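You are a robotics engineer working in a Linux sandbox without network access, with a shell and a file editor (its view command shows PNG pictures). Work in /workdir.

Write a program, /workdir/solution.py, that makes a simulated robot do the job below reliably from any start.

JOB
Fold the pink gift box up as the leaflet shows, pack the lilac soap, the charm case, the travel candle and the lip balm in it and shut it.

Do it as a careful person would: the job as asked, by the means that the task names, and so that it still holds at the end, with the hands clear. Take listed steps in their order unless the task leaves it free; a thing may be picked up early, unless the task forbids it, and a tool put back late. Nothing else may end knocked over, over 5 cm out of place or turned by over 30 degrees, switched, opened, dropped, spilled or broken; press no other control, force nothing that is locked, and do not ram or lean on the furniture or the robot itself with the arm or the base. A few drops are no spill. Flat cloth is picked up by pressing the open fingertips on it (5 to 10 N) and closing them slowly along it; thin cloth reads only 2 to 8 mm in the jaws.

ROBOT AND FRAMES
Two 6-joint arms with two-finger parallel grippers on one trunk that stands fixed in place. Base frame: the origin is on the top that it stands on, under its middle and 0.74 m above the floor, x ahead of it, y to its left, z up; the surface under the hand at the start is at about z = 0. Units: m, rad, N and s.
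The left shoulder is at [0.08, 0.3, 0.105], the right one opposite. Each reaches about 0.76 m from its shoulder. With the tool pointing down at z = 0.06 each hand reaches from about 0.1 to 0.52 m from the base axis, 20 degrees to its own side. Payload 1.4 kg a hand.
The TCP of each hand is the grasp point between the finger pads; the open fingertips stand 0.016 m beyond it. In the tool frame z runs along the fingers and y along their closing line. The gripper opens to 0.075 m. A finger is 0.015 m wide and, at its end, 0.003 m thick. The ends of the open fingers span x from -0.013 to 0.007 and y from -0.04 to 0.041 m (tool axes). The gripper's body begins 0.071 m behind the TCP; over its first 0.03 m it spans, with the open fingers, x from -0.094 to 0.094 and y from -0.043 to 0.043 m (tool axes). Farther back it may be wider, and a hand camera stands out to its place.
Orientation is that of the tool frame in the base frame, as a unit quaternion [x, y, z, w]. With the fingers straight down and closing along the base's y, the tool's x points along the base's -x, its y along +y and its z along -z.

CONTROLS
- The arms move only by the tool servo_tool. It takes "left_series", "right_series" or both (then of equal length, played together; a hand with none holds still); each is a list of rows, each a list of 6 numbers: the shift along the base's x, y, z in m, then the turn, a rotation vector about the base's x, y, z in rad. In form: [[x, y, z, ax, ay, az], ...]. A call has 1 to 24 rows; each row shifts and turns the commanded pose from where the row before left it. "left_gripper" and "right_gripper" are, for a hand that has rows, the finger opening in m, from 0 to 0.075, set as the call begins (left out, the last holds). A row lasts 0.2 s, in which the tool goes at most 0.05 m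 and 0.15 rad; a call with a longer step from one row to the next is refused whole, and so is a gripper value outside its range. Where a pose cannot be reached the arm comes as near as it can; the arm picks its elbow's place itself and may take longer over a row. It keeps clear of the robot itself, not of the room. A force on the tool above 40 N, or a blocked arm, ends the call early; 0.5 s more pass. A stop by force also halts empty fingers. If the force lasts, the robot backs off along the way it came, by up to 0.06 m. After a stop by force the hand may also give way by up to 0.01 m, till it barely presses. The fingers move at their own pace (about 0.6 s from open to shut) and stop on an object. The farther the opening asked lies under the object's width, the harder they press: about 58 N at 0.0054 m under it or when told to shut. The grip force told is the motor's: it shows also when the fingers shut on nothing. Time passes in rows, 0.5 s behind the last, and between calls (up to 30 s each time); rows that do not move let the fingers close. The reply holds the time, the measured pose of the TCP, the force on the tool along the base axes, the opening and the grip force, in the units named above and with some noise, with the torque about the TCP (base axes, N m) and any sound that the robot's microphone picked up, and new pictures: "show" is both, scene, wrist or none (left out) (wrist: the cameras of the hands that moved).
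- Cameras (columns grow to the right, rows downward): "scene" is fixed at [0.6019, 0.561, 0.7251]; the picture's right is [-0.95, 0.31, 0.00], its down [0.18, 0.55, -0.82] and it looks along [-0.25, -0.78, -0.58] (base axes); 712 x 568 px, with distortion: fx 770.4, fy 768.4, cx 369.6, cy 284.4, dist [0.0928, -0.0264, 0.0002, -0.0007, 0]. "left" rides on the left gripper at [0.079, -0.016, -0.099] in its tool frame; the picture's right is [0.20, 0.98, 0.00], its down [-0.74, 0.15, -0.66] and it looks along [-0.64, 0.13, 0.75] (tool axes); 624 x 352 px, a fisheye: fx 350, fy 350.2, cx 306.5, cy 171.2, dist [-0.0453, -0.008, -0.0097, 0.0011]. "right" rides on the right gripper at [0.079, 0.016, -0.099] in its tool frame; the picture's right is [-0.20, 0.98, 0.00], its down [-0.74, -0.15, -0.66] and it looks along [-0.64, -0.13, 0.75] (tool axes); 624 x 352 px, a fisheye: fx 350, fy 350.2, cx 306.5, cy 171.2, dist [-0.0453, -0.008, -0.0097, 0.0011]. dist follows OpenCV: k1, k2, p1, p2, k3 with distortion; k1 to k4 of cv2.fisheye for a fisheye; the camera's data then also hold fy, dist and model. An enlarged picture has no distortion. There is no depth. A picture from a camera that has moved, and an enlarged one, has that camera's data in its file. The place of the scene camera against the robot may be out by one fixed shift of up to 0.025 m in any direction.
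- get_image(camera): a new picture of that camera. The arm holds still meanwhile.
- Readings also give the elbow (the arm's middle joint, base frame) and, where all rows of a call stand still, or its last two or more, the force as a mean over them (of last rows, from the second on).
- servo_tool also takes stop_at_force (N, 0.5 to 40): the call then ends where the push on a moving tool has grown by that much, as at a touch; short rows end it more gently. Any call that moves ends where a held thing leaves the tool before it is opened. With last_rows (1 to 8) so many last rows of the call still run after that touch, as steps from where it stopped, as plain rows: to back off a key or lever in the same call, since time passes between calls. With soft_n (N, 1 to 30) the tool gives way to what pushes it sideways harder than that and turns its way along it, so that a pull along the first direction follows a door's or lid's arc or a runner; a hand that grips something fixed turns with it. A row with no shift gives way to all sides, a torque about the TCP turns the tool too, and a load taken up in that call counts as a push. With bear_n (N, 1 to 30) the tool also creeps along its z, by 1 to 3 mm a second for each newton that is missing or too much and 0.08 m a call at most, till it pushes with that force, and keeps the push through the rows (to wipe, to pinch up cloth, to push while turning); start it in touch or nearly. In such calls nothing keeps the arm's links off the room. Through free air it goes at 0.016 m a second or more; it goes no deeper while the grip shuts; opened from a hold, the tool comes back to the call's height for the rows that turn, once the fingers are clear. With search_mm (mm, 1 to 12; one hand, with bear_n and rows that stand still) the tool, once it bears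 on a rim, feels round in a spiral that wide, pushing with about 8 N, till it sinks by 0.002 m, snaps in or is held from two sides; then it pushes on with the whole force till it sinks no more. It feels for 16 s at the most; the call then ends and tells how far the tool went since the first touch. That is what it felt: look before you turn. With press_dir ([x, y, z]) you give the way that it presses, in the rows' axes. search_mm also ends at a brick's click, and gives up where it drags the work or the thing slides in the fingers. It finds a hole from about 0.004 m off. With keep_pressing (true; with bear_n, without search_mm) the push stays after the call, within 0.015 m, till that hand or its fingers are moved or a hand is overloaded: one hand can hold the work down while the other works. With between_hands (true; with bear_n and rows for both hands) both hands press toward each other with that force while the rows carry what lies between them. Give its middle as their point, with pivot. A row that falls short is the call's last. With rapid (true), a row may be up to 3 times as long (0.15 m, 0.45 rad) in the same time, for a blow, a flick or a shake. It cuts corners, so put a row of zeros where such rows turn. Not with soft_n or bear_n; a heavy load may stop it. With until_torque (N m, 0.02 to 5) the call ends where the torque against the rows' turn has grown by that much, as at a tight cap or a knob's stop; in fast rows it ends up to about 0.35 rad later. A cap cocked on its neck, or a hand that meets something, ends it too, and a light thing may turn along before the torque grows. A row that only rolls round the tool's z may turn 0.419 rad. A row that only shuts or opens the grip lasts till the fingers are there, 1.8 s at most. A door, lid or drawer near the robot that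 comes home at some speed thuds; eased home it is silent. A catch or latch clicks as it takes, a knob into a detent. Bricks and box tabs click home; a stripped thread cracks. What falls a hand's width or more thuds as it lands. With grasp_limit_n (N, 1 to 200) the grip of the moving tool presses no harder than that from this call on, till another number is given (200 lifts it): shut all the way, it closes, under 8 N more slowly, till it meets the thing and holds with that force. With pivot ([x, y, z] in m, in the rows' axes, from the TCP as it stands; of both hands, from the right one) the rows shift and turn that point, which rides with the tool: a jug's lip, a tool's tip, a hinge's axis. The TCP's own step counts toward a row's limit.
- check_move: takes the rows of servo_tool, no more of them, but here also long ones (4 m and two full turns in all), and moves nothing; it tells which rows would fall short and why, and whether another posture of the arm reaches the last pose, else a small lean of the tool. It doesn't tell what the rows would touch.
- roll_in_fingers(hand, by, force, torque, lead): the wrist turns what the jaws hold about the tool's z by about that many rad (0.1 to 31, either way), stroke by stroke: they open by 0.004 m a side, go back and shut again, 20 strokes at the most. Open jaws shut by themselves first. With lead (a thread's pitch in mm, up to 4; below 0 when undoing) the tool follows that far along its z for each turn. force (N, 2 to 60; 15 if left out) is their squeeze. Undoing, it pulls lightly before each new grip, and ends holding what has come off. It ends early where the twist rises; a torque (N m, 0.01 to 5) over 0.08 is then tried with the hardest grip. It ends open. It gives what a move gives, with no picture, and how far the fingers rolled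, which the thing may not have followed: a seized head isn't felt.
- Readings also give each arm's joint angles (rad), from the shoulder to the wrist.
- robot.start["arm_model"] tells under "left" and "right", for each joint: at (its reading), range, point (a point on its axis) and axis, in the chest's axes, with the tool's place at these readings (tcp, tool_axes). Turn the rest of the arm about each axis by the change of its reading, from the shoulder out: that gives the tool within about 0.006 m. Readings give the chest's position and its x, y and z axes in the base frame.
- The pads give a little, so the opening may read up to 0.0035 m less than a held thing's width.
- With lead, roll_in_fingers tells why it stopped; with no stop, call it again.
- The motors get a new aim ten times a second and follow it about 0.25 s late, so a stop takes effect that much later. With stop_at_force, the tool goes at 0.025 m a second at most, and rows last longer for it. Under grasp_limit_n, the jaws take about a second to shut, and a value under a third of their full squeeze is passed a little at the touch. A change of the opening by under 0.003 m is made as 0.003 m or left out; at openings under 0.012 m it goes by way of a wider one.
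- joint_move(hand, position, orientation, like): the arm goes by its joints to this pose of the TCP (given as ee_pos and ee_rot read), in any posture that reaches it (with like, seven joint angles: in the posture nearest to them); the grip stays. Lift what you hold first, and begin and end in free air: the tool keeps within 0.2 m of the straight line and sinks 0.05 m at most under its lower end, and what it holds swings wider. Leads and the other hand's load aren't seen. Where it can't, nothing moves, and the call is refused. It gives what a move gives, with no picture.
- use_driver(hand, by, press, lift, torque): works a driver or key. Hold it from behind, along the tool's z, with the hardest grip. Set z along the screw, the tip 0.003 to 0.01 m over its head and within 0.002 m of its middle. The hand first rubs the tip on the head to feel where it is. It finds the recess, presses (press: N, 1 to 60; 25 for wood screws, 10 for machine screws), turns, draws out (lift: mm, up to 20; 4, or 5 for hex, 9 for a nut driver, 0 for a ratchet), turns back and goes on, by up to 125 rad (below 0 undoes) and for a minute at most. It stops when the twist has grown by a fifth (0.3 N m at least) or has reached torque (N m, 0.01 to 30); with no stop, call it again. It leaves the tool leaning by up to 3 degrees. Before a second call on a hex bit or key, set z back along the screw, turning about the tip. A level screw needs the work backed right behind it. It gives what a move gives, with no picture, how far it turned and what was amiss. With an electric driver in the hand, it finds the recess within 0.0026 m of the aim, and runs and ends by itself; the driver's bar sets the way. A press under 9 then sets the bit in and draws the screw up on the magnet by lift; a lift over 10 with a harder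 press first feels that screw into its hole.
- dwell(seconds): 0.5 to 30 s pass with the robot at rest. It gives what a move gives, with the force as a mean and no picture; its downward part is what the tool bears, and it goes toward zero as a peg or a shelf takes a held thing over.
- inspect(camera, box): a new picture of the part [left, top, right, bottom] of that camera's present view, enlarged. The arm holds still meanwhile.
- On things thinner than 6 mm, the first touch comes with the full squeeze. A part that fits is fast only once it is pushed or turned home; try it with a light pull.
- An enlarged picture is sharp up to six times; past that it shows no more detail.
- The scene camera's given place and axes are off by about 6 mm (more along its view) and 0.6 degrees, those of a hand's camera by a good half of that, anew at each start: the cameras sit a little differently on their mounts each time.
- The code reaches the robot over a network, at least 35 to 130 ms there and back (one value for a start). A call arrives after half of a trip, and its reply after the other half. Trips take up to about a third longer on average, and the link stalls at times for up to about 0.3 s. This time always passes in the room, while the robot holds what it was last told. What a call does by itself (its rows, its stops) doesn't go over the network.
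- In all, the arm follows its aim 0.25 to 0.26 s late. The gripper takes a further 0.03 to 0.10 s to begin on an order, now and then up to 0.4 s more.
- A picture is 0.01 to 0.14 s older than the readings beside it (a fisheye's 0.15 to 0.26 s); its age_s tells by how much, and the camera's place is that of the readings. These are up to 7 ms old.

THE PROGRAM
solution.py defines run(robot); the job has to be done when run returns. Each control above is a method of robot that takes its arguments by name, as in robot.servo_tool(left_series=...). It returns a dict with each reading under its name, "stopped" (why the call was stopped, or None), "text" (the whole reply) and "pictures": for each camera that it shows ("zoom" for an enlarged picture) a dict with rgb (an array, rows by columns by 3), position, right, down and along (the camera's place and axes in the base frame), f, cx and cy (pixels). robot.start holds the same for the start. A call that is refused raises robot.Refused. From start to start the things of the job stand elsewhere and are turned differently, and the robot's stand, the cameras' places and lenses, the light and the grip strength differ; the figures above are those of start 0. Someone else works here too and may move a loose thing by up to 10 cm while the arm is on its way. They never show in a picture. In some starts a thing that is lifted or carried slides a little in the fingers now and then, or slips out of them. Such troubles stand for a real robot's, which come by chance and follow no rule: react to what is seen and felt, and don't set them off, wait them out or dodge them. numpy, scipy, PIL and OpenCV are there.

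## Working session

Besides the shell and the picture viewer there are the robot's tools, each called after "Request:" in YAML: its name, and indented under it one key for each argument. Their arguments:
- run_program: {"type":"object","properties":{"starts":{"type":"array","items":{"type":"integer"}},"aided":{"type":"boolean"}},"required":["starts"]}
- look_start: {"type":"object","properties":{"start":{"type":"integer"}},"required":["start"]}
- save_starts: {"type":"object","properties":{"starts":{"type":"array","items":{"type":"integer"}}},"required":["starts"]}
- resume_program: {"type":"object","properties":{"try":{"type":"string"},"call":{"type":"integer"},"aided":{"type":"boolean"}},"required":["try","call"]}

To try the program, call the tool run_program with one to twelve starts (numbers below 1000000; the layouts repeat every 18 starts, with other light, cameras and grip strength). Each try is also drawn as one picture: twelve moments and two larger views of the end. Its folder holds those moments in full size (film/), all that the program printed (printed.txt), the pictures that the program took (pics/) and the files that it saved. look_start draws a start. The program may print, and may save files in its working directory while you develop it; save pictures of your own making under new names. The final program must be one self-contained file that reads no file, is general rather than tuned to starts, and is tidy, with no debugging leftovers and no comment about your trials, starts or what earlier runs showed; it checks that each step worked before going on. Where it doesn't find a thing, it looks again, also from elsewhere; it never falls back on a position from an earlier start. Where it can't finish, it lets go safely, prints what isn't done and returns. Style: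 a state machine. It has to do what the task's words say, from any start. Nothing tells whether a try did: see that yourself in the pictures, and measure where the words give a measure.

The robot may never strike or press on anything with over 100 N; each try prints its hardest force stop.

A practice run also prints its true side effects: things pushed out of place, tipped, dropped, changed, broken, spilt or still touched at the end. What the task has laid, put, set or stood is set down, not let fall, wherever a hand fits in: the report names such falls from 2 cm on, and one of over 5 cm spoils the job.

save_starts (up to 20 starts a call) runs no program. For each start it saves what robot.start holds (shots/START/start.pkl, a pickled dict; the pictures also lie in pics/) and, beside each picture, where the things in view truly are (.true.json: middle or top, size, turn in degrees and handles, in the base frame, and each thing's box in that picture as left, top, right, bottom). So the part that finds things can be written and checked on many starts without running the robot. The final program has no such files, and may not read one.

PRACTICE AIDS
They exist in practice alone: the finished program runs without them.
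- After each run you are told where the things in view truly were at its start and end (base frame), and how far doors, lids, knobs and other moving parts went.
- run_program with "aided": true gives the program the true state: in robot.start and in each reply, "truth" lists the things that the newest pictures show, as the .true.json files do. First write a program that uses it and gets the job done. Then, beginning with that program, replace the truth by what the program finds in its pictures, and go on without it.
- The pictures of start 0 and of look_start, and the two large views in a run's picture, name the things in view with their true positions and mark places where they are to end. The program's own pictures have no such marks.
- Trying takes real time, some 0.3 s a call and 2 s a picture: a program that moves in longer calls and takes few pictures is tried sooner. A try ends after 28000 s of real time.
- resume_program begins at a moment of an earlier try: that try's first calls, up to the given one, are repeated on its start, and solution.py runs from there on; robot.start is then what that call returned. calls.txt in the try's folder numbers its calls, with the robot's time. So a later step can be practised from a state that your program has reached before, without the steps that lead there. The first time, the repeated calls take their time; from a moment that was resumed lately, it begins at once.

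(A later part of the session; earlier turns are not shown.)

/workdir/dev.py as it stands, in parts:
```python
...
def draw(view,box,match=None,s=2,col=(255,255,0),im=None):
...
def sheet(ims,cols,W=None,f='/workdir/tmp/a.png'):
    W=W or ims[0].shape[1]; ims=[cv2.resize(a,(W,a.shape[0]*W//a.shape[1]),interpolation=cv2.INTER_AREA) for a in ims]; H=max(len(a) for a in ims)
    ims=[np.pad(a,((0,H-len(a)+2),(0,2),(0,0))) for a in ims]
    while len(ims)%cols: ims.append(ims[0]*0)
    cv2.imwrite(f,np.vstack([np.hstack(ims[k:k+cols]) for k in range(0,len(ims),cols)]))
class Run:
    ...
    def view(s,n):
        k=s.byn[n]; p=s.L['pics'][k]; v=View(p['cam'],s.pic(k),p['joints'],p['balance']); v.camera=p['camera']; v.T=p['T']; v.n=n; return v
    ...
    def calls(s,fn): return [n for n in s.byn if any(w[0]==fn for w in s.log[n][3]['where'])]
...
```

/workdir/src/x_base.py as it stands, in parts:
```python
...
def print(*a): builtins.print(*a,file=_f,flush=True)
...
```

```bash
cd /workdir && cat src/g_bench.py src/gg_gifts.py
```

```text
# ---------------------------------------------------------------- handling the box

def on(box, grip):
    return box.frames[grip[0]] @ grip[1]


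def near(a, b, distance, angle):
    step = difference(a, b)
    return norm(step[:3]) < distance and norm(step[3:]) < rad(angle)


class Bench:
    """Looking at the box, holding it down, gripping its flaps and moving them."""

    def __init__(self, robot, site):
        self.robot, self.site, self.tracker = robot, site, Tracker()
        self.arms = Arms(robot, self.tracker, site.fences)
        self.grips, self.balance, self.rested, self.views = {}, {}, {}, []
        self.box_seen = False

    @property
    def box(self):
        return self.tracker.box

    def picture(self, camera):
        joints = self.arms.joints(camera) if camera in HANDS else None
        view = View(camera, self.robot.get_image(camera=camera)["pictures"][camera], joints,
                    self.balance.get(camera))
        self.balance[camera] = view.balance
        self.tracker.correct(view)
        return view

    def glance(self, *hands, span=0.02, swing=6):
        """Fits the box to pictures from where the hands are; gives the pictures."""
        views = [self.picture(hand) for hand in hands]
        self.box_seen = self.tracker.observe(views, span, swing) > 0.25
        if not self.box_seen and len(views) > 1:
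            self.tracker.locate(views + [self.picture("scene")])
            if self.tracker.observe(views, span, swing) < 0.25:
                raise Trouble("the box is not to be seen")
        return views

    def look(self):
        """Looks at the box from above with both hands' cameras."""
        self.pose_arms({hand: self.site.lookout(hand, self.box) for hand in HANDS})
        self.views = self.glance(*HANDS, span=0.12, swing=40)
        self.rested = self.box.angles

    def clearance(self):
        return max(0.06, self.box.corners()[:, 2].max() + 0.025)

    def pose_arms(self, postures):
        """Takes arms to their postures; one that is in the other's way goes first."""
        over = [hand for hand in postures if self.site.in_the_way(hand, self.arms.tool(hand))]
        for group in (over, [hand for hand in postures if hand not in over]):
            paths = {hand: self.arms.route(hand, postures[hand], self.clearance())
                     for hand in group if norm(self.arms.aim[hand] - postures[hand]) > 0}
            if paths:
                self.arms.play(paths, dict.fromkeys(paths, OPEN), 0.048, rest=1)

    def make_way(self, hand):
        """Takes the other hand, if it is idle, out of this one's way."""
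        if OTHER[hand] not in self.grips:
            self.pose_arms({OTHER[hand]: self.site.stand_by[OTHER[hand]]})

    def rise(self, *hands, height=0.05):
        """Takes the load off the hands and lifts them straight up."""
        tools = {hand: self.arms.tool(hand) for hand in hands}
        self.arms.play({hand: [self.arms.nearest(hand, pose(share * height * Z) @ tool)
                               for share in (0, 0.5, 1)] for hand, tool in tools.items()},
                       may_slip=True)

    def drag(self, spots, place):
        """Slides the blank to a place under shut fingers."""
        tilt, swing = (-12, 165) if len(spots) > 1 else (10, 105)
        axes = {hand: tool_axes(about(X, tilt * s) @ -Z, about(Z, swing * s) @ X, 10)
                for hand, s in HANDS.items()}
        self.rub(spots, place, lambda hand, box: axes[hand], 0, 6)

    def twirl(self, hand, spot, place):
        """Slides and turns the blank to a place under one hand's open fingers."""
        halfway = blend(self.box.place, place, 0.5)
        inward = shoulder(hand) - apply(halfway @ invert(self.box.place), spot)
        axes = halfway[:3, :3].T @ tool_axes(-Z, inward, 10)
        self.rub({hand: spot}, place, lambda _, box: box.place[:3, :3] @ axes, 0.07, 9)

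    def rub(self, spots, place, axes, opening, force):
        """Presses fingertips on spots of the blank and moves them as it is to move."""
        def pressing(hand, point, box=self.box):
            return fingertip(point, axes(hand, box))

        self.arms.travel({hand: pressing(hand, spot + 0.025 * Z) for hand, spot in spots.items()},
                         dict.fromkeys(spots, opening), self.clearance())
        stages, paths = [self.box] + self.box.stages(self.box.placed(place)), {}
        for hand, spot in spots.items():
            spot = spot + self.arms.lower(hand, pressing(hand, spot)) * Z
            points = [apply(box.place @ invert(self.box.place), spot) for box in stages]
            paths[hand] = [
                self.arms.solve(hand, pressing(hand, end, box),
                                force * (0.55 * (end - start) / (norm(end - start) + 1e-3) - Z))
                for start, end, box in zip([spot] + points, points, stages)]
        self.tracker.expect(stages[-1])
        self.arms.play(paths, pace=0.018)
        self.rise(*spots, height=0.03)

    def reachable(self, hand, grip, box, angles, margin):
        """The box with the gripped flap at the first of these angles that the hand can follow."""
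        for angle in angles:
            if self.arms.ease(hand, on(box.folded({grip[0]: angle}), grip)) > margin:
                return box.folded({grip[0]: angle})
        raise Trouble(f"the {grip[0]} is out of reach")

    def slide_on(self, grips, shape, run_in=0.04, sink=0.0):
        """Slides open jaws over the edges of low flaps, as they lie in `shape`."""
        tools = {hand: pose(-sink * Z) @ on(shape, grip) for hand, grip in grips.items()}
        ready = {hand: pose(run_in * shape.place[:3, :3] @ PANELS[grips[hand][0]].outward) @ tool
                 for hand, tool in tools.items()}
        self.arms.travel(ready, dict.fromkeys(grips, 0.044), self.clearance())
        self.arms.settle(ready)
        self.arms.play({hand: self.arms.line(hand, tool) for hand, tool in tools.items()},
                       pace=0.02)

    def take(self, hand, grip, opening=0.04, shape=None):
        """Grips a raised flap, coming along the fingers; the jaws turn it as it is in `shape`."""
        shape = shape or self.box
        tool = pose(on(self.box, grip)[:3, 3], on(shape, grip)[:3, :3])
        self.make_way(hand)
        self.arms.travel({hand: tool @ pose(-0.045 * Z)}, {hand: opening}, self.clearance())
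        self.arms.settle({hand: tool @ pose(-0.045 * Z)})
        self.arms.move(hand, tool)
        self.clamp({hand: grip}, shape)

    def clamp(self, grips, shape):
        """Shuts the jaws on flaps, and checks that there is card between them."""
        self.grips.update(grips)
        self.arms.play({hand: [self.arms.solve(hand, on(shape, grip))]
                        for hand, grip in grips.items()}, dict.fromkeys(grips, 0), rest=2)
        self.check_grips()
        self.tracker.expect(shape)

    def check_grips(self):
        for hand, (name, _) in self.grips.items():
            if not 0.001 < self.arms.width(hand) < 0.014:
                raise Trouble(f"the {hand} hand does not hold the {name} panel")

    def guide(self, *goals, **loads):
        """Takes the box through these states by the flaps that the hands hold.

        A hand's load is a panel and a force along that panel's normal.
        """
        stages = [box for start, goal in zip((self.box, *goals), goals)
                  for box in start.stages(goal)]
        paths = {}
        for hand, grip in self.grips.items():
            name, force = loads.get(hand, ("base", 0))
            paths[hand] = [self.arms.solve(hand, on(box, grip), force * box.frames[name][:3, 2])
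                           for box in stages]
        self.arms.play(paths)
        self.tracker.expect(goals[-1])
        self.check_grips()

    def release(self, hand, opening=0.04):
        """Takes the load off the jaws, opens them and draws them off the flap."""
        self.grips.pop(hand, None)
        self.arms.play({hand: [self.arms.joints(hand)]}, may_slip=True)
        self.arms.grip({hand: opening})
        tool = self.arms.tool(hand)
        self.arms.play({hand: [self.arms.nearest(hand, tool @ pose(-way * Z))
                               for way in (0.02, 0.04)]}, may_slip=True)

    def shift_box(self, place, grips, distance=1, angle=180):
        """Unless the box is near enough to a place, moves it toward there; tells whether it did.

        It goes as far as the best of these wall grips allows. A side is held nearly upright.
        """
        if near(self.box.place, place, *np.minimum(self.site.leeway, (distance, angle))):
            return False
        sides = {name: self.box.angles[name] for name, _ in grips if name in CREASES}
        held = self.box.folded({name: np.clip(80, rest, rest + 28) for name, rest in sides.items()})
        upright = self.box.folded({name: max(80, rest) for name, rest in sides.items()})
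        stages = [held] + self.site.way(upright, place)

        def merit(choice):
            hand, grip = choice
            hover = self.arms.ease(hand, on(held, grip) @ pose(-0.06 * Z))
            ease = np.minimum.accumulate([min(hover, self.arms.ease(hand, on(box, grip)))
                                          for box in stages])
            return np.sum(ease > 0.12), np.sum(np.maximum(ease, 0))

        hand, grip = max(((hand, grip) for hand in self.site.hands for grip in grips), key=merit)
        count = merit((hand, grip))[0]
        if count < 2:
            raise Trouble("no hand can move the box")
        opening = np.interp(sides.get(grip[0], 90), (45, 80), (0.04, 0.024))
        self.take(hand, grip, opening, held)
        self.guide(*[box.raised(0.002) for box in stages[:count]], stages[count - 1])
        self.arms.settle({hand: on(self.box, grip)})
        self.release(hand, opening)
        self.tracker.expect(self.box.folded(sides))
        self.look()
        return True


# ---------------------------------------------------------------- handling the gifts

SEARCH = [HIGH_UP, vec(-0.3, -0.3, 1.9, 1.45, -0.6, -1.8), vec(-0.3, 0.1, 1.3, 1.5, -0.7, -1.57)]
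GRIP_HEIGHT = 0.007
HEADROOM = 0.022
BOX_LEAN = (0, 12, 26, 40)
ANY_LEAN = (-25, -12, *BOX_LEAN)


def grasp(place, lean):
    """The tool pose that grips a gift standing at a place."""
    return place @ fingertip(vec(-0.0001 * lean, 0, GRIP_HEIGHT), tool_axes(-Z, X, lean))


def above(tool):
    return pose(0.055 * Z) @ tool


def viewpoint(place, lean):
    """The tool pose over a place from which the hand's camera sees all of a gift there."""
    return pose((0.015 + 0.001 * lean) * place[:3, 0]) @ above(grasp(place, lean))


def turned(place, period):
    """The places that look the same when a thing's outline repeats every `period` degrees."""
    return [place @ pose(ORIGIN, about(Z, a)) for a in range(0, 360, max(period, 30))]


class Packer(Bench):
    """Finding the gifts and carrying them."""

    def __init__(self, robot, site):
        super().__init__(robot, site)
        self.gifts, self.spots, self.load = {}, [], None
        self.attempt, self.misses = [], []

    def scan(self, posture):
        """Pictures from high up, the arms swinging outward for as long as the table goes on."""
        views = []
        for hand in self.site.hands:
            self.pose_arms(self.site.rising[-1])
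            for swing, y in self.site.swings:
                beyond = bare_table([view for view in views if view.name == hand])
                if y and not beyond[:, HANDS[hand] * CELLS[0, :, 1] > y].any():
                    break
                self.pose_arms({hand: mirrored(hand, posture, swing)})
                views += self.glance(hand, span=0.05)
        self.pose_arms(self.site.rising[-1])
        return views

    def seek(self, names):
        """Looks for these gifts from one posture after another until they are found."""
        for posture in SEARCH:
            missing = [name for name in names if name not in self.gifts]
            if missing:
                self.note_gifts(self.scan(posture) + [self.picture("scene")], missing)
        for name in names:
            if name not in self.gifts:
                raise Trouble(f"the {name} is not to be seen")

    def note_gifts(self, views, names, in_box=False):
        """Takes the most trustworthy sighting of each gift; one on another gift is its label."""
        for view in views:
            self.tracker.correct(view)
        for name in names:
            others = [place[:3, 3] for other, place in self.gifts.items() if other != name]
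            found = [(misfit + 0.12 * norm(place[:2, 3] - view.eye[:2]), place) for view in views
                     for misfit, place in GIFTS[name].sightings(view, CARD * in_box, in_box)
                     if all(norm(place[:3, 3] - other) > 0.025 for other in others)
                     and (not in_box or self.by_box(place))]
            if found:
                self.gifts[name] = min(found, key=lambda f: f[0])[1]

    def by_box(self, place):
        return norm(place[:3, 3] - self.box.centre) < 0.1

    def easiest(self, hand, places, lean, limits=repeat(1)):
        """The ease of the easiest grasp at these places, each with its limit, and its place."""
        def ease(place, limit):
            tool = grasp(place, lean)
            return (min(limit, self.arms.ease(hand, tool, above(tool), viewpoint(place, lean)))
                    * 0.4 ** sum(near(tool, miss, 0.02, 10) for miss in self.misses))

        return max(((ease(place, limit), place) for place, limit in zip(places, limits)),
                   key=lambda option: option[0])

    def finger_room(self, name, place):
        """How far other things are from the two sides by which a gift is gripped."""
        half = GIFTS[name].width / 2
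        sides = apply(place, np.array([(x, y, 0) for x in (-0.012, 0) for y in (-half, half)]))
        things = self.obstacles(name)
        return norm((things[things[:, 2] > 0.012] - sides[:, None])[..., :2], axis=2).min(initial=1)

    def plan(self, name, targets, leans):
        """The easiest way to take a gift to one of the targets: ease, hand, lean, from, to."""
        sources, plans = turned(self.gifts[name], GIFTS[name].period), []
        limits = [0.02 + 5 * self.finger_room(name, place) for place in sources]
        for hand in self.site.hands:
            for lean in leans:
                first, source = self.easiest(hand, sources, lean, limits)
                second, target = self.easiest(hand, targets, lean)
                merit = min(first, second, 0.25 - 0.001 * abs(lean - 12)) + 0.01 * first
                plans.append((merit, hand, lean, source, target))
        return max(plans, key=lambda plan: plan[0])

    @staticmethod
    def sight(view, name, place, tolerance):
        """Where a picture shows a gift that ought to be near a place, or None."""
        sightings = GIFTS[name].sightings(view, place[2, 3], crowded=True)
        found = [seen for _, seen in sorted(sightings, key=lambda sighting: sighting[0])
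                 if norm(seen[:3, 3] - place[:3, 3]) < tolerance]
        if not found:
            return None
        spin = bearing(found[0][:, 0]) - bearing(place[:, 0])
        period = GIFTS[name].period
        return found[0] @ pose(ORIGIN, about(Z, -period * round(spin / period)))

    def hover(self, name, targets, leans):
        """Brings a hand over a gift, looking again until the gift is right under it."""
        for _ in range(4):
            merit, hand, lean, source, target = self.plan(name, targets, leans)
            if merit < 0:
                raise Trouble(f"the {name} is out of reach")
            self.attempt = [grasp(source, lean)]
            self.make_way(hand)
            self.arms.travel({hand: viewpoint(source, lean)}, {hand: OPEN}, self.clearance(), 1)
            view = self.picture(hand)
            seen = self.sight(view, name, source, 0.13)
            if seen is None:
                break
            self.gifts[name] = seen
            if near(seen, source, 0.022, 15):
                return view, lean, seen, target
        del self.gifts[name]
        raise Trouble(f"the {name} is not where it was seen")

    def pick(self, view, name, lean, source):
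        """Feels for the ground beside a gift, which tells how far off it was seen, and grips it."""
        hand, gift, tool = view.name, GIFTS[name], grasp(source, lean)
        play = np.clip(self.finger_room(name, source) - 0.002, 0.01, 0.024)
        self.arms.move(hand, pose(0.045 * Z) @ tool, gift.width + play)
        level = self.arms.lower(hand, pose(-GRIP_HEIGHT * Z) @ tool)
        if level > gift.height - 0.003:
            raise Trouble(f"the fingers do not get down beside the {name}")
        if self.by_box(source):
            # The hand may rest on a wall instead.
            source = pose(max(0.0, level - 0.004) * Z) @ source
        else:
            ray = apply(source, 0.7 * gift.height * Z) - view.eye
            error = level - 0.001 - 0.006 * abs(np.sin(rad(lean)))
            source = pose((*error * ray[:2] / ray[2], level)) @ source
        self.arms.move(hand, grasp(source, lean))
        self.arms.settle({hand: grasp(source, lean)})
        self.arms.grip({hand: 0})
        self.load = name, hand, lean, source
        del self.gifts[name]
        self.check_load()

    def carry(self, name, targets, leans):
        """Takes a gift to one of the targets; unless it is then seen there, it counts as missing."""
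        view, lean, source, target = self.hover(name, targets, leans)
        hand = view.name
        self.pick(view, name, lean, source)
        self.ferry(target)
        self.check_load()
        if self.arms.lower(hand, grasp(target, lean)) > HEADROOM:
            raise Trouble(f"something lies where the {name} is to go")
        self.unload()
        self.arms.move(hand, viewpoint(target, lean), OPEN, rest=2)
        if self.sight(self.picture(hand), name, target, 0.05) is not None:
            self.gifts[name] = target

    def check_load(self):
        name, hand, *_ = self.load
        if abs(self.arms.width(hand) - GIFTS[name].width) > 0.007:
            raise Trouble(f"the {name} is not held square")

    def obstacles(self, name):
        """Points on the edges of the box and on the tops of all other gifts."""
        rings = [apply(place, GIFTS[other].rings[0])
                 for other, place in self.gifts.items() if other != name]
        return np.vstack([self.box.rim()[0]] + [part for ring in rings
                                                for part in np.linspace(ring, np.roll(ring, 1, 0), 6)])

    def ferry(self, target):
        """Takes the load to over a target: level, over the table, and low where nothing stands."""
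        name, hand, lean, source = self.load
        first, last = self.arms.joints(hand), self.arms.solve(hand, grasp(target, lean))
        path, obstacles = [], self.obstacles(name)
        for share in (0, *shares(1.1 * self.arms.rows_needed(hand, first, last, 0.03))):
            tool = self.tracker.tool(hand, first + share * (last - first))
            place = tool @ invert(grasp(np.eye(4), lean))
            outward, spot = self.site.outward, place[:3, 3] * (1, 1, 0)
            limit = max(self.site.edge - 0.04, blend(source, target, share)[:3, 3] @ outward)
            place = pose(spot - max(0.0, spot @ outward - limit) * outward,
                         about(Z, bearing(place[:, 1]) - 90))
            gaps = obstacles - np.vstack([apply(place, GIFTS[name].rings[1]),
                                          apply(grasp(place, lean), HAND_HULL)])[:, None]
            lift = (HEADROOM + max(0.0, source[2, 3])
                    + gaps[norm(gaps[..., :2], axis=2) < 0.04, 2].max(initial=0.018))
            tool = pose(lift * Z) @ grasp(place, lean)
            path.append((self.arms.passing if 0 < share < 1 else self.arms.nearest)(hand, tool))
        self.arms.play({hand: path}, pace=0.045, rest=1)

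    def unload(self):
        name, hand, *_ = self.load
        self.load = None
        self.arms.grip({hand: min(OPEN, max(self.arms.width(hand), GIFTS[name].width) + 0.01)})
        self.rise(hand, height=0.055)
```

```bash
cd /workdir && cat src/f_arms.py src/e_find.py
```

```text
# ---------------------------------------------------------------- arm motion

HAND_HULL = np.array([(0, -0.04, TIP), (0, 0.04, TIP), (-0.095, -0.05, -0.055),
                      (-0.095, 0.05, -0.055), (0.01, -0.06, -0.06), (0.01, 0.06, -0.06),
                      (0.1, 0, -0.08)])
FULL_SQUEEZE = 200


class Arms:
    """Moves the arms along paths of joint readings, made from true poses."""

    def __init__(self, robot, tracker, fences):
        self.robot, self.tracker, self.fences = robot, tracker, fences
        self.reply = robot.dwell(seconds=0.5)
        self.aim = {hand: self.joints(hand) for hand in HANDS}
        self.squeeze = dict.fromkeys(HANDS, FULL_SQUEEZE)
        self.clicks = 0

    def joints(self, hand):
        axes = Rotation.from_quat(self.reply[hand + "_ee_rot"]).as_matrix()
        return inverse(hand, pose(self.reply[hand + "_ee_pos"], axes))

    def tool(self, hand):
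        return self.tracker.tool(hand, self.joints(hand))

    def width(self, hand):
        return self.reply[hand + "_grip_width"]

    def ease(self, hand, *tools):
        """How freely the arm takes the worst of these poses; below 0, it cannot."""
        postures = [self.tracker.joints(hand, tool) for tool in tools]
        least = min(slack(q) for q in postures)
        return least if least < 0 else min(least, *(8 * room(hand, q, self.fences) for q in postures))

    def nearest(self, hand, tool):
        """Joint aims for a pose; where the wrist is at its end, the tool leans to get there."""
        for _ in range(40):
            ideal = self.tracker.joints(hand, tool)
            if ideal[2] > 0.38:
                break
            tool = pose(0.004 * unit((shoulder(hand) - tool[:3, 3]) * (1, 1, 0))) @ tool
        q = bounded(ideal)
        for _ in range(2 * np.any(q[3:] != ideal[3:])):
            spins = forward(hand, q)[1][:, :3]
            slope = spins[:3] + np.cross(spins[3:].T, tool[:3, 3]).T
            miss = (tool - self.tracker.tool(hand, q))[:3, 3]
            q[:3] += np.linalg.solve(slope.T @ slope + 0.003 * np.eye(3), slope.T @ miss)
        return bounded(q)

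    def passing(self, hand, tool):
        """Joint aims for a pose on the way, moved aside if the mast or the own arm is too near."""
        def spare(tool):
            return room(hand, self.nearest(hand, tool), self.fences[:1])

        for _ in range(5):
            if spare(tool) < 0.025:
                tool = max((pose(0.012 * way) @ tool for way in (ORIGIN, X, Y, -Y, Z)), key=spare)
        return self.nearest(hand, tool)

    def solve(self, hand, tool, force=ORIGIN, torque=ORIGIN):
        """Joint aims for a pose, set beyond it so that the soft joints push with a force."""
        if slack(self.tracker.joints(hand, tool)) < -0.12:
            raise Trouble(f"the {hand} hand cannot reach its goal")
        q = self.nearest(hand, tool)
        wrench = np.r_[force, np.cross(apply(tool, TIP * Z), force) + torque]
        return q + wrench @ forward(hand, q)[1] / JOINT_STIFFNESS

    def play(self, paths, grips=None, pace=0.03, rest=0, may_slip=False, squeeze=FULL_SQUEEZE):
        """Runs paths of joint aims, the hands in step, at `pace` metres a row at most.

        With `may_slip`, the move goes on to its end when card leaves the jaws.
        """
        rows = {hand: [] for hand in paths}
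        for i in range(max(len(path) for path in paths.values())):
            legs = {hand: (self.aim[hand], bounded(path[min(i, len(path) - 1)]))
                    for hand, path in paths.items()}
            amount = max(self.rows_needed(hand, *leg, pace) for hand, leg in legs.items())
            for hand, (start, end) in legs.items():
                rows[hand] += self.steps(hand, start, end, amount).tolist()
                self.aim[hand] = end
        orders = {hand + "_gripper": float(width) for hand, width in (grips or {}).items()}
        if any(self.squeeze[hand] != squeeze for hand in grips or ()):
            orders["grasp_limit_n"] = squeeze
            self.squeeze.update(dict.fromkeys(paths, squeeze))
        rows = {hand + "_series": part + [[0.0] * 6] * rest for hand, part in rows.items()}
        for i in range(0, max(len(part) for part in rows.values()), 24):
            self.reply = self.robot.servo_tool(
                **{key: part[i:i + 24] for key, part in rows.items()}, **orders)
            self.clicks += (self.reply.get("heard") or "").count("click")
            orders = {}
            if self.reply["stopped"] or "out of reach" in self.reply["text"]:
                ends = {hand: [q] for hand, q in self.aim.items()}
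                self.aim = {hand: self.joints(hand) for hand in HANDS}
                reason = self.reply["stopped"] or "an arm fell short of its path"
                if may_slip and "left the tool" in reason:
                    return self.play(ends, grips, pace, rest, may_slip, squeeze)
                raise Trouble(reason)

    @staticmethod
    def steps(hand, start, end, amount):
        tools = [forward(hand, start + share * (end - start))[0] for share in (0, *shares(amount))]
        return np.array([difference(a, b) for a, b in zip(tools, tools[1:])])

    def rows_needed(self, hand, start, end, pace):
        steps = self.steps(hand, start, end, np.abs(end - start).sum() / 0.15)
        return len(steps) * max(norm(steps[:, :3], axis=1).max() / pace,
                                norm(steps[:, 3:], axis=1).max() / 0.147)

    def line(self, hand, tool):
        """Joint aims along the straight way from where the tool is to a pose."""
        start = self.tool(hand)
        step = difference(start, tool)
        return [self.solve(hand, blend(start, tool, share))
                for share in shares(max(norm(step[:3]) / 0.055, norm(step[3:]) / 0.28))]

    def move(self, hand, tool, grip=None, pace=0.02, rest=0):
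        self.play({hand: self.line(hand, tool)}, None if grip is None else {hand: grip}, pace, rest)

    def grip(self, grips):
        self.play({hand: [self.aim[hand]] for hand in grips}, grips, may_slip=True)

    def settle(self, goals):
        """Makes up for the joints' friction, so that the tools come to rest at their goals."""
        for _ in range(2):
            if all(norm(difference(self.tool(hand), tool)[:3]) < 0.002
                   for hand, tool in goals.items()):
                return
            self.play({hand: [self.aim[hand] + np.clip(self.solve(hand, tool) - self.joints(hand),
                                                       -0.03, 0.03)]
                       for hand, tool in goals.items()})

    def lower(self, hand, tool):
        """Lowers the tool over a pose until it rests on something; gives its height over it."""
        start, lag = (self.tool(hand) - tool)[2, 3], 0
        for goal in (0.65 * start, 0.2 * start, -0.009):
            self.play({hand: [self.solve(hand, pose(goal * Z) @ tool) + lag]}, pace=0.015)
            height = (self.tool(hand) - tool)[2, 3]
            lag = np.clip(self.aim[hand] - self.joints(hand), -0.01, 0.01)
            if height > goal + 0.012:
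                break
        self.play({hand: [self.joints(hand)]})
        return height

    def route(self, hand, end, height):
        """Joint aims up, across and down to a posture, the hand keeping above a height."""
        start, path = self.joints(hand), []
        for share in (0, *shares(np.abs(end - start).max() / 0.42)):
            tool = self.tracker.tool(hand, start + share * (end - start))
            lack = max(0.0, height - apply(tool, HAND_HULL)[:, 2].min())
            if 0 < share < 1:
                path.append(self.passing(hand, pose(lack * Z) @ tool))
            elif lack:
                path.append(self.nearest(hand, pose(lack * Z) @ tool))
        return path + [end]

    def travel(self, goals, grips=None, height=0.08, rest=0):
        self.play({hand: self.route(hand, self.solve(hand, tool), height)
                   for hand, tool in goals.items()}, grips, 0.048, rest)


# ---------------------------------------------------------------- gifts and table

COMPASS = np.array([about(Z, 15 * k)[:2, 0] for k in range(24)])
CELL = 0.005
CELLS = np.moveaxis(np.mgrid[-0.1:0.7:CELL, -0.85:0.85:CELL, 0:1][..., 0], 0, -1)


def lilac(view):
    return (view.blue > 0.13) & (view.red > 0.05) & (view.pink < 0.14) & (view.light > 30)


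def teal(view):
    return (view.red < -0.33) & (view.light > 20)


def gold(view):
    return (view.red > 0.02) & (view.blue < -0.2 - view.red) & (view.light > 25)


def tin(view):
    return gold(view) | ((view.red > -0.025) & (view.red < 0.16) & (view.blue < 0.1)
                         & (view.light > 0.9 * view.table_light))


class Gift:
    """A gift's shape and colour. Its frame lies on its underside, y across the gripped width.

    Its outline repeats every `period` degrees, and `gilt` tells whether it shows any gold.
    """

    def __init__(self, size, corner, period, colour, gilt=False):
        self.length, self.width, self.height = size
        self.period, self.colour, self.gilt = period, colour, gilt
        ring = COMPASS * corner + np.sign(COMPASS + 1e-6) * (vec(*size[:2]) / 2 - corner)
        self.rings = np.array([[(x, y, z) for x, y in ring] for z in (self.height - 0.001, 0.002)])

    def fit(self, view, blob, level):
        """The misfit and the place at which the gift matches a blob best; its sides may be dark."""
        extent = (blob @ COMPASS.T).max(0)
        spot = view.ground(extent @ COMPASS / 12, level + 0.6 * self.height) + 0.4 * self.height * Z

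        def trial(heading):
            place = pose((*spot[:2], level), about(Z, heading))
            top, foot = (view.project(apply(place, self.rings)) @ COMPASS.T).max(1)
            shift = np.zeros(2)
            for _ in range(8):
                rest = extent - COMPASS @ shift
                rest = rest - np.clip(rest, top, np.maximum(top, foot))
                shift += rest @ COMPASS / 12
            return (rest.std() + 0.5 * abs(rest.mean())) / top.mean(), place, shift

        misfit, place, shift = min(map(trial, range(0, self.period, 3)), key=lambda t: t[0])
        return misfit, pose(view.ground(view.project(spot) + shift, spot[2]) - spot) @ place

    def sightings(self, view, level=0.0, crowded=False):
        """Misfit and place for each blob in a picture with the gift's colour, size and shape.

        Unless the place is `crowded`, much of what surrounds a blob has to be table or card.
        """
        mask = cv2.morphologyEx(cv2.medianBlur(self.colour(view).astype(np.uint8), 3),
                                cv2.MORPH_CLOSE, np.ones((5, 5)))
        if self.colour is tin:
            mask[lilac(view)] = 0
        found, golden, ground = [], gold(view), view.table | (view.pink > 0.17)
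        for blob in cv2.findContours(mask, cv2.RETR_EXTERNAL, cv2.CHAIN_APPROX_SIMPLE)[0]:
            hull = cv2.convexHull(blob)
            if cv2.contourArea(hull) < 100 or not view.inside(hull).all():
                continue
            area = cv2.fillConvexPoly(np.zeros_like(mask), hull, 1) > 0
            fringe = (cv2.polylines(np.zeros_like(mask), [hull], True, 1, 13) > 0) & ~area
            if ((golden[area].mean() > 0.04) == self.gilt and mask[area].mean() > 0.4
                    and ground[fringe].mean() > (0.1 if crowded else 0.45)):
                misfit, place = self.fit(view, hull[:, 0], level)
                if misfit < 0.13 and norm(place[:2, 3] - (0.25, 0)) < 0.85:
                    found.append((misfit, place))
        return found


GIFTS = {
    "lilac soap": Gift((0.072, 0.048, 0.026), 0.005, 180, lilac),
    "charm case": Gift((0.042, 0.042, 0.030), 0.003, 90, teal),
    "travel candle": Gift((0.044, 0.044, 0.028), 0.022, 1, tin, gilt=True),
    "lip balm": Gift((0.036, 0.036, 0.024), 0.018, 1, tin),
}


def bare_table(views):
    """Which of the cells a hand's camera has seen as bare table top."""
    bare = np.zeros(CELLS.shape[:2], bool)
    for view in views:
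        bare |= ((view.read(view.table.astype(np.float32), view.project(CELLS)) > 0.5)
                 & (norm(CELLS - view.eye, axis=2) < 1.6 * view.eye[2]))
    return cv2.medianBlur(bare.astype(np.uint8), 5)


def table_end(views, through, way):
    """How far from the origin the table ends along a way, in a strip through a point."""
    points = CELLS[bare_table(views) > 0]
    lanes = np.round((points - through) @ np.cross(Z, way) / (2 * CELL))
    return np.percentile([(points[lanes == lane] @ way).max(initial=0) for lane in range(-19, 20)], 60)


def open_side(view):
    """The hand on whose side the table goes on far ahead of the robot, or None."""
    pixels = view.project(CELLS)
    ahead = (view.read(view.table.astype(np.float32), pixels) > 0.5) & (CELLS[..., 0] > 0.56)
    if ahead.sum() < 400:
        return None
    return "left" if CELLS[ahead, 1].mean() > 0 else "right"


def free_spots(views):
    """Points with bare table all round them."""
    width = cv2.distanceTransform(np.pad(bare_table(views), 1), cv2.DIST_L2, 5)[1:-1, 1:-1] * CELL
    return CELLS[::5, ::5][width[::5, ::5] > 0.06]
```

```bash
cd /workdir && cat src/d_track.py && cat dev.py && ./out 076 38 | tail -32
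```

```text
# ---------------------------------------------------------------- tracking

def six(shift, angle):
    return np.r_[[shift] * 3, [rad(angle)] * 3]


class Tracker:
    """A Kalman filter over the box's state and the errors of the arms and cameras.

    Each arm has offsets of its joints, of its foot and of its camera's mount. Each picture has
    a small error of its own as well.
    """

    SLOTS = {"left": slice(0, 18), "right": slice(18, 36), "scene": slice(36, 42)}
    PICTURE, PLACE, FOLDS = slice(42, 48), slice(48, 54), slice(54, 68)

    def __init__(self):
        arm = np.r_[rad(vec(0.7, 1, 2, 2, 2, 3)), six(0.002, 0.3), six(0.002, 0.25)]
        self.errors = np.zeros(48)
        self.spread = np.diag(np.r_[arm, arm, six(0.012, 0.5), np.ones(26)] ** 2)
        self.box, self.loose, self.shapes, self.locked = Box(lying(0.25, 0, 0)), set(), [], {}

    def foot(self, hand):
        return motion(self.errors[self.SLOTS[hand]][6:12], shoulder(hand))

    def tool(self, hand, joints):
        """Where the tool truly is at these joint readings."""
        return self.foot(hand) @ forward(hand, joints + self.errors[self.SLOTS[hand]][:6])[0]

    def joints(self, hand, tool):
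        """The joint readings at which the tool truly has this pose."""
        return inverse(hand, invert(self.foot(hand)) @ tool) - self.errors[self.SLOTS[hand]][:6]

    def correct(self, view):
        """Sets the view's true camera pose; gives the camera's twist for each error."""
        slot, columns = self.SLOTS[view.name], np.zeros((6, 48))
        errors = self.errors[slot]
        if view.name == "scene":
            view.camera = motion(errors, view.given[:3, 3]) @ view.given
            columns[:, slot] = twists(np.eye(3), view.eye)
        else:
            hand, tool = view.name, self.tool(view.name, view.joints)
            mount = invert(forward(hand, view.joints)[0]) @ view.given
            view.camera = tool @ motion(errors[12:], HAND_CAMERA) @ mount
            columns[:, slot] = np.hstack([forward(hand, view.joints + errors[:6])[1],
                                          twists(np.eye(3), shoulder(hand)),
                                          twists(tool[:3, :3], view.eye)])
        columns[:, self.PICTURE] = twists(np.eye(3), view.eye)
        view.camera = motion(self.errors[self.PICTURE], view.eye) @ view.camera
        return columns

    def forget(self, slot, deviations):
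        self.spread[slot, :] = self.spread[:, slot] = 0
        self.spread[slot, slot] = np.diag(np.square(deviations))

    def expect(self, box, loose=(), shapes=()):
        """Starts anew from where the box ought to be.

        The `loose` creases are in doubt, and the box may have any of the `shapes` instead.
        """
        self.box, self.loose = box.folded(self.locked), self.loose | set(loose)
        self.shapes += shapes
        self.forget(self.PLACE, vec(0.03, 0.03, 0.0004, 0.004, 0.004, 0.3))
        self.forget(self.FOLDS, rad([
            15 if name in self.loose else 5 if angle > 5 and name not in self.locked else 0.7
            for name, angle in box.angles.items()]))

    def locate(self, views):
        """Looks for the box all over the table."""
        boxes = [self.search(views, self.box.placed(lying(0.25, 0, heading)), 0.42, 45)
                 for heading in (0, 90, 180, 270)]
        self.expect(max(boxes, key=lambda box: sum(view.agreement(view.probes(box, 0.014))
                                                   for view in views)))

    def observe(self, views, span, swing):
        """Finds the box in pictures; gives the best share of its edges that one of them shows."""
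        seen = max((self.search(views, self.box.folded(shape), span, swing)
                    for shape in [{}, *self.shapes]), key=lambda box: self.score(views, box))
        for name in [name for name in CREASES if name in self.loose]:
            seen = self.sweep(views, seen, name)
        self.box, self.loose, self.shapes = seen.placed(self.box.place), set(), []
        if norm(difference(self.box.place, seen.place) * six(1, 8)) > 0.06:
            self.expect(seen)
        return max([self.fit(view, self.search([view], self.box.placed(seen.place), 0.035, 8))
                    for view in views])

    @staticmethod
    def search(views, box, span, swing):
        """The box, slid by up to `span` and turned by up to `swing` to where it agrees best."""
        for gap, angle in ((0.018, 8), (0.009, 3), (0.004, 1.5)):
            shifts = np.arange(-np.ceil(span / gap), np.ceil(span / gap) + 1) * gap
            shifts = np.stack(np.meshgrid(shifts, shifts, 0), -1).reshape(-1, 3)
            probes = [view.probes(box, gap)[:, ::round(gap / 0.0045)] for view in views]
            best = []
            for k in np.arange(-np.ceil(swing / angle), np.ceil(swing / angle) + 1):
                turned = motion(np.r_[ORIGIN, rad(k * angle) * Z], box.corners().mean(0))
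                scores = sum(view.agreement(apply(turned, pairs) + shifts[:, None, None])
                             for view, pairs in zip(views, probes))
                scores = scores - 20 * norm(shifts, axis=1) - 0.01 * abs(k) * angle
                best.append((scores.max(), pose(shifts[scores.argmax()]) @ turned))
            box = box.placed(max(best, key=lambda b: b[0])[1] @ box.place)
            span, swing = 1.3 * gap, 1.3 * angle
        return box

    @staticmethod
    def score(views, box):
        return sum(view.agreement(view.probes(box, 0.003)) + len(view.match_rim(box, 3)[0])
                   for view in views)

    def sweep(self, views, box, name):
        """The box with one crease at the angle at which it agrees best."""
        return max([box] + [box.folded({name: angle}) for angle in range(0, 101, 5)],
                   key=lambda trial: self.score(views, trial)
                   - 0.15 * abs(trial.angles[name] - box.angles[name]))

    def shift_state(self, box, errors, change):
        self.errors = errors + change[:48]
        self.box = Box(motion(change[self.PLACE], box.centre) @ box.place,
                       zip(CREASES, list(box.angles.values()) + deg(change[self.FOLDS])))

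    def fit(self, view, seen):
        """Fits the box's edges to a picture, from where it was seen; gives the share found."""
        self.forget(self.PICTURE, six(0.0012, 0.25))
        box, errors, change = self.box, self.errors, np.zeros(68)
        self.box, change[self.PLACE] = seen, difference(box.place, seen.place)
        prior = weight = invert(self.spread)
        for reach in (18, 12, 8, 5, 4, 3):
            columns = self.correct(view)
            match = view.match_rim(self.box, reach)
            if len(match[0]) < 25:
                self.box, self.errors = box, errors
                self.correct(view)
                return 0.0
            miss, slope = view.rim_error(self.box, match)
            points, axes = np.moveaxis([self.box.hinge(name) for name in CREASES], 1, 0)
            creases = np.hstack([np.cross(points, axes), axes]).T
            rows = np.hstack([-slope @ columns, slope @ twists(np.eye(3), self.box.centre),
                              slope @ creases * RIM_HANGS[match[0]]])
            miss = miss - rows @ change
            for _ in range(5):
                trust = 1 / (1 + ((miss + rows @ change) * 4 / reach) ** 2) / (reach / 3) ** 2
                weight = prior + rows.T @ (rows * trust[:, None])
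                change = np.linalg.solve(weight, -rows.T @ (trust * miss))
            self.shift_state(box, errors, change)
        self.correct(view)
        self.errors[self.PICTURE] = 0
        self.spread = invert(weight)
        return len(match[0]) / len(match[4])


import glob,json,pickle,sys,copy,os
sys.path.insert(0,'/workdir')
for f in sorted(glob.glob('/workdir/src/[a-h]*_*.py')): exec(compile(open(f).read(),f,'exec'))
from util import loadpic
exec(open('/workdir/src/y_truth.py').read())
def draw(view,box,match=None,s=2,col=(255,255,0),im=None):
    if im is None: im=cv2.resize(np.ascontiguousarray(np.asarray(view.lens['rgb'])[:,:,::-1]),None,fx=s,fy=s,interpolation=cv2.INTER_CUBIC)
    for n,F in (box.frames.items() if box else ()):
        o=PANELS[n].outline; P=apply(F,np.concatenate([np.linspace(a,b,int(norm(a-b)/0.004)+2) for a,b in zip(o,np.roll(o,-1,0))]))
        P=P+F[:3,2]*CARD/2*np.sign((view.eye-F[:3,3])@F[:3,2])
        for p in view.project(P)[~box.hides(view.eye,P)]: cv2.circle(im,(int((p[0]+.5)*s),int((p[1]+.5)*s)),1,col,-1)
    if match is not None:
        for p in match[3]: cv2.circle(im,(int((p[0]+.5)*s),int((p[1]+.5)*s)),1,(0,0,255),-1)
    return im
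def sheet(ims,cols,W=None,f='/workdir/tmp/a.png'):
    W=W or ims[0].shape[1]; ims=[cv2.resize(a,(W,a.shape[0]*W//a.shape[1]),interpolation=cv2.INTER_AREA) for a in ims]; H=max(len(a) for a in ims)
    ims=[np.pad(a,((0,H-len(a)+2),(0,2),(0,0))) for a in ims]
    while len(ims)%cols: ims.append(ims[0]*0)
    cv2.imwrite(f,np.vstack([np.hstack(ims[k:k+cols]) for k in range(0,len(ims),cols)]))
class Run:
    def __init__(s,r):
        s.d=sorted(glob.glob('/workdir/runs/'+r.rstrip('/')+'*'))[0]; s.L=pickle.load(open(s.d+'/log.pkl','rb'))
        s.files=[x[:-4] for x in sorted(glob.glob(s.d+'/pics/*.png'),key=lambda s:int(s.split('/')[-1].split('_')[0])) if '/000_' not in x]
        s.files=s.files[len(s.files)-sum(e[1] in("get_image","inspect") for e in s.L["log"]):]
        s.byn={p['n']:k for k,p in s.L['pics'].items()}; s.log={e[0]:e for e in s.L['log']}
    def view(s,n):
        k=s.byn[n]; p=s.L['pics'][k]; v=View(p['cam'],s.pic(k),p['joints'],p['balance']); v.camera=p['camera']; v.T=p['T']; v.n=n; return v
    def pic(s,k):
        P=loadpic(s.files[k])
        if s.L.get('side')!='left': return P
        class F:
            Refused=None
            def get_image(_,camera): return {'pictures':{camera:P}}
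        return Mirror(F()).get_image('scene')['pictures']['scene']
    def calls(s,fn): return [n for n in s.byn if any(w[0]==fn for w in s.log[n][3]['where'])]
    def true(s,n):
        b=None
        for e in s.L['log']:
            if e[0]>n: break
            if e[3].get('truth'): b=truebox(e[3]['truth'],b)
        return b
def replay(R,l,shapes=(),guess=None,loose=None):
    t=Tracker(); t.errors=l['errors'].copy(); t.spread=l['spread'].copy(); t.box=Box(*l['guess']); t.loose=set(l['loose']); t.shapes=list(shapes)
    if guess is not None: t.loose=set(); t.expect(guess,loose or ())
    vs=[R.view(R.L['pics'][k]['n']) for k in l['pics']]
    for v in vs: t.correct(v)
    q=t.observe(vs,l['span'],l['swing']); return t,vs,q
== recover 851 t1392 (241,-77,2) h123 ba=51 li=49 tu=38 be+87 w+90 be-89 w-90
!! TROUBLE an arm fell short of its path ['press_home', 'travel', 'play']
   851  (241,-77,2) h123 ba=51 li=49 tu=38 be+87 w+90 be-89 w-90 | w 19.7 75.1 F [-2, 4, -3] [0, -1, 1]
  . look 857 lr q0.39 +4 -8 -0.3 to 86/77 ba 63/51 li 105/49 tu 86/38
== check_lid 857 t1397 (240,-77,2) h123 ba=51 li=49 tu=38 be+87 w+90 be-89 w-90
== press_home 857 t1397 (240,-77,2) h123 ba=51 li=49 tu=38 be+87 w+90 be-89 w-90
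  >> 858 reach, approached as far as the arm can: row 8 (row 8: the arm would meet the other arm; short by 0.015 m and 0.122 rad)
== recover 858 t1401 (241,-77,2) h123 ba=51 li=49 tu=38 be+87 w+90 be-89 w-90
!! TROUBLE an arm fell short of its path ['press_home', 'travel', 'play']
   858  (241,-77,2) h123 ba=51 li=49 tu=38 be+87 w+90 be-89 w-90 | w 20.3 75.1 F [-1, 2, 0] [0, 0, 1]
  . look 864 lr q0.38 +3 -6 -0.2 to 86/77 li 111/49 tu 86/38
== check_lid 864 t1406 (240,-77,2) h123 ba=51 li=49 tu=38 be+87 w+90 be-89 w-90
== press_home 864 t1406 (240,-77,2) h123 ba=51 li=49 tu=38 be+87 w+90 be-89 w-90
  >> 865 reach, approached as far as the arm can: row 8 (row 8: the arm would meet the other arm; short by 0.014 m and 0.122 rad)
== recover 865 t1410 (241,-77,2) h123 ba=51 li=49 tu=38 be+87 w+90 be-89 w-90
!! TROUBLE an arm fell short of its path ['press_home', 'travel', 'play']
   865  (241,-77,2) h123 ba=51 li=49 tu=38 be+87 w+90 be-89 w-90 | w 20.5 75.1 F [-2, 1, -1] [1, 0, 1]
  . look 871 lr q0.37 +2 -6 -0.4 to 86/77 li 114/49 tu 86/38
== check_lid 871 t1415 (240,-77,2) h123 ba=51 li=49 tu=38 be+87 w+90 be-89 w-90
== press_home 871 t1415 (240,-77,2) h123 ba=51 li=49 tu=38 be+87 w+90 be-89 w-90
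  >> 872  reach, approached as far as the arm can: row 8 (row 8: the arm would meet the other arm; short by 0.018 m and 0.14 rad)
== recover 872 t1419 (240,-77,2) h123 ba=51 li=49 tu=38 be+87 w+90 be-89 w-90
!! TROUBLE an arm fell short of its path ['press_home', 'travel', 'play']
   872  (240,-77,2) h123 ba=51 li=49 tu=38 be+87 w+90 be-89 w-90 | w 19.7 75.1 F [-1, 1, -1] [0, -1, 1]
  . look 878 lr q0.38 +2 -5 -0.6 to 86/77 li 116/49 tu 86/38
== check_lid 878 t1425 (240,-77,2) h123 ba=51 li=49 tu=38 be+87 w+90 be-89 w-90
== press_home 878 t1425 (240,-77,2) h123 ba=51 li=49 tu=38 be+87 w+90 be-89 w-90
  >> 879  reach, approached as far as the arm can: row 8 (row 8: the arm would meet the other arm; short by 0.017 m and 0.14 rad)
== recover 879 t1428 (241,-77,2) h123 ba=51 li=49 tu=38 be+87 w+90 be-89 w-90
!! TROUBLE an arm fell short of its path ['press_home', 'travel', 'play']
   879  (241,-77,2) h123 ba=51 li=49 tu=38 be+87 w+90 be-89 w-90 | w 19.7 75.1 F [0, 1, 0] [0, 0, 0]
== END recover 880 t1428 (241,-77,2) h123 ba=51 li=49 tu=38 be+87 w+90 be-89 w-90
```

```bash
cd /workdir && ./out 076 38 | grep -n -A14 '== raise_lid' | head -40; ./out 076 92 | grep -A14 '== raise_lid' | head -24; cat tmp/tb.py; python3 - <<'EOF'
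from dev import *
ims=[]
for r in ('076_start38','076_start92'):
    R=Run(r)
    ns=R.calls('raise_lid')[-1:]+R.calls('tuck_in')
    print(r,ns)
    for n in ns:
        v=R.view(n); ims.append(draw(v,None,s=1))
sheet(ims,3,W=624)
EOF
```

```text
157:== raise_lid 803 t1321 (231,-64,2) h119 ba=16 tu=42 be+86 w+90 be-85 w-90
158-  . look 812 r q0.66 +1 -3 -0.3
159-  . look 823 l q0.43 +7 -2 +0.1
160-== tuck_in 823 t1355 (239,-74,2) h120 ba=91 li=60 tu=43 be+90 w+90 be-85 w-90
161-  . look 842 lr q0.34 +14 -15 -0.4 to 86/77 ba 90/51 li 88/49 tu 86/38
162-== check_lid 842 t1379 (240,-77,2) h123 ba=51 li=49 tu=38 be+87 w+90 be-89 w-90
163-== press_home 842 t1379 (240,-77,2) h123 ba=51 li=49 tu=38 be+87 w+90 be-89 w-90
164-  >> 843 reach, approached as far as the arm can: row 8 (row 8: the arm would meet the other arm; short by 0.015 m and 0.122 rad)
165-== recover 843 t1383 (241,-77,2) h123 ba=51 li=49 tu=38 be+87 w+90 be-89 w-90
166-!! TROUBLE an arm fell short of its path ['press_home', 'travel', 'play']
167-   843  (241,-77,2) h123 ba=51 li=49 tu=38 be+87 w+90 be-89 w-90 | w 20.0 75.1 F [0, 0, 0] [0, 0, 0]
168-  . look 850 lr q0.36 +5 -10 -0.5 to 86/77 ba 71/51 li 97/49 tu 86/38
169-== check_lid 850 t1388 (240,-77,2) h123 ba=51 li=49 tu=38 be+87 w+90 be-89 w-90
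170-== press_home 850 t1388 (240,-77,2) h123 ba=51 li=49 tu=38 be+87 w+90 be-89 w-90
171-  >> 851 reach, approached as far as the arm can: row 7 (row 7: the arm would meet the other arm; short by 0.004 m and 0.035 rad)
== raise_lid 781 t1243 (233,-77,2) h121 ba=15 tu=43 be+85 w+90 be-83 w-90
  . look 789 r q0.69 +2 +0 -0.4
  . look 800 l q0.45 +6 -1 -0.3
== tuck_in 800 t1276 (234,-76,2) h120 ba=91 li=60 tu=42 be+90 w+90 be-83 w-90
  . look 819 lr q0.56 +5 -2 -0.5
== check_lid 819 t1300 (234,-74,2) h120 ba=87 li=91 tu=88 be+89 w+90 be-89 w-90
== press_home 819 t1300 (234,-74,2) h120 ba=87 li=91 tu=88 be+89 w+90 be-89 w-90
  >> 820 each, approached as far as the arm can: row 10 (row 10: the arm would meet the other arm; short by 0.01 m and 0.105 rad)
== recover 820 t1304 (233,-75,2) h120 ba=87 li=91 tu=88 be+89 w+90 be-89 w-90
!! TROUBLE an arm fell short of its path ['press_home', 'travel', 'play']
   820  (233,-75,2) h120 ba=87 li=91 tu=88 be+89 w+90 be-89 w-90 | w 20.4 74.9 F [0, 2, 0] [0, 0, -2]
  . look 827 lr q0.56 +4 -1 -0.3
== check_lid 827 t1309 (234,-75,2) h120 ba=87 li=91 tu=88 be+89 w+90 be-89 w-90
== press_home 827 t1309 (234,-75,2) h120 ba=87 li=91 tu=88 be+89 w+90 be-89 w-90
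  >> 828 reach, approached as far as the arm can: row 8 (row 8: the arm would meet the other arm; short by 0.016 m and 0.122 rad)
import sys; sys.path.insert(0,'/workdir')
from dev import *
R=Run(sys.argv[1]); b=None
for n,name,k,x in R.L['log']:
    if x.get('truth'): b=truebox(x['truth'],b)
    if int(sys.argv[2])<=n<=int(sys.argv[3]) and name=='servo_tool':
        w='/'.join(f for f,_ in x['where'][-3:] if f not in('play','step','work','run'))
        print(n,w,*['%s%s w%.0f F%s'%(h[0],np.round(np.array(x[h+'_ee_pos'])*1e3).astype(int).tolist(),x[h+'_grip_width']*1e3,np.round(x[h+'_wrist_force']).astype(int).tolist()) for h in HANDS if h+'_series' in k],boxstr(b),(x['stopped'] or '')[:60])
076_start38 [823, 841, 842]
076_start92 [800, 818, 819]
```

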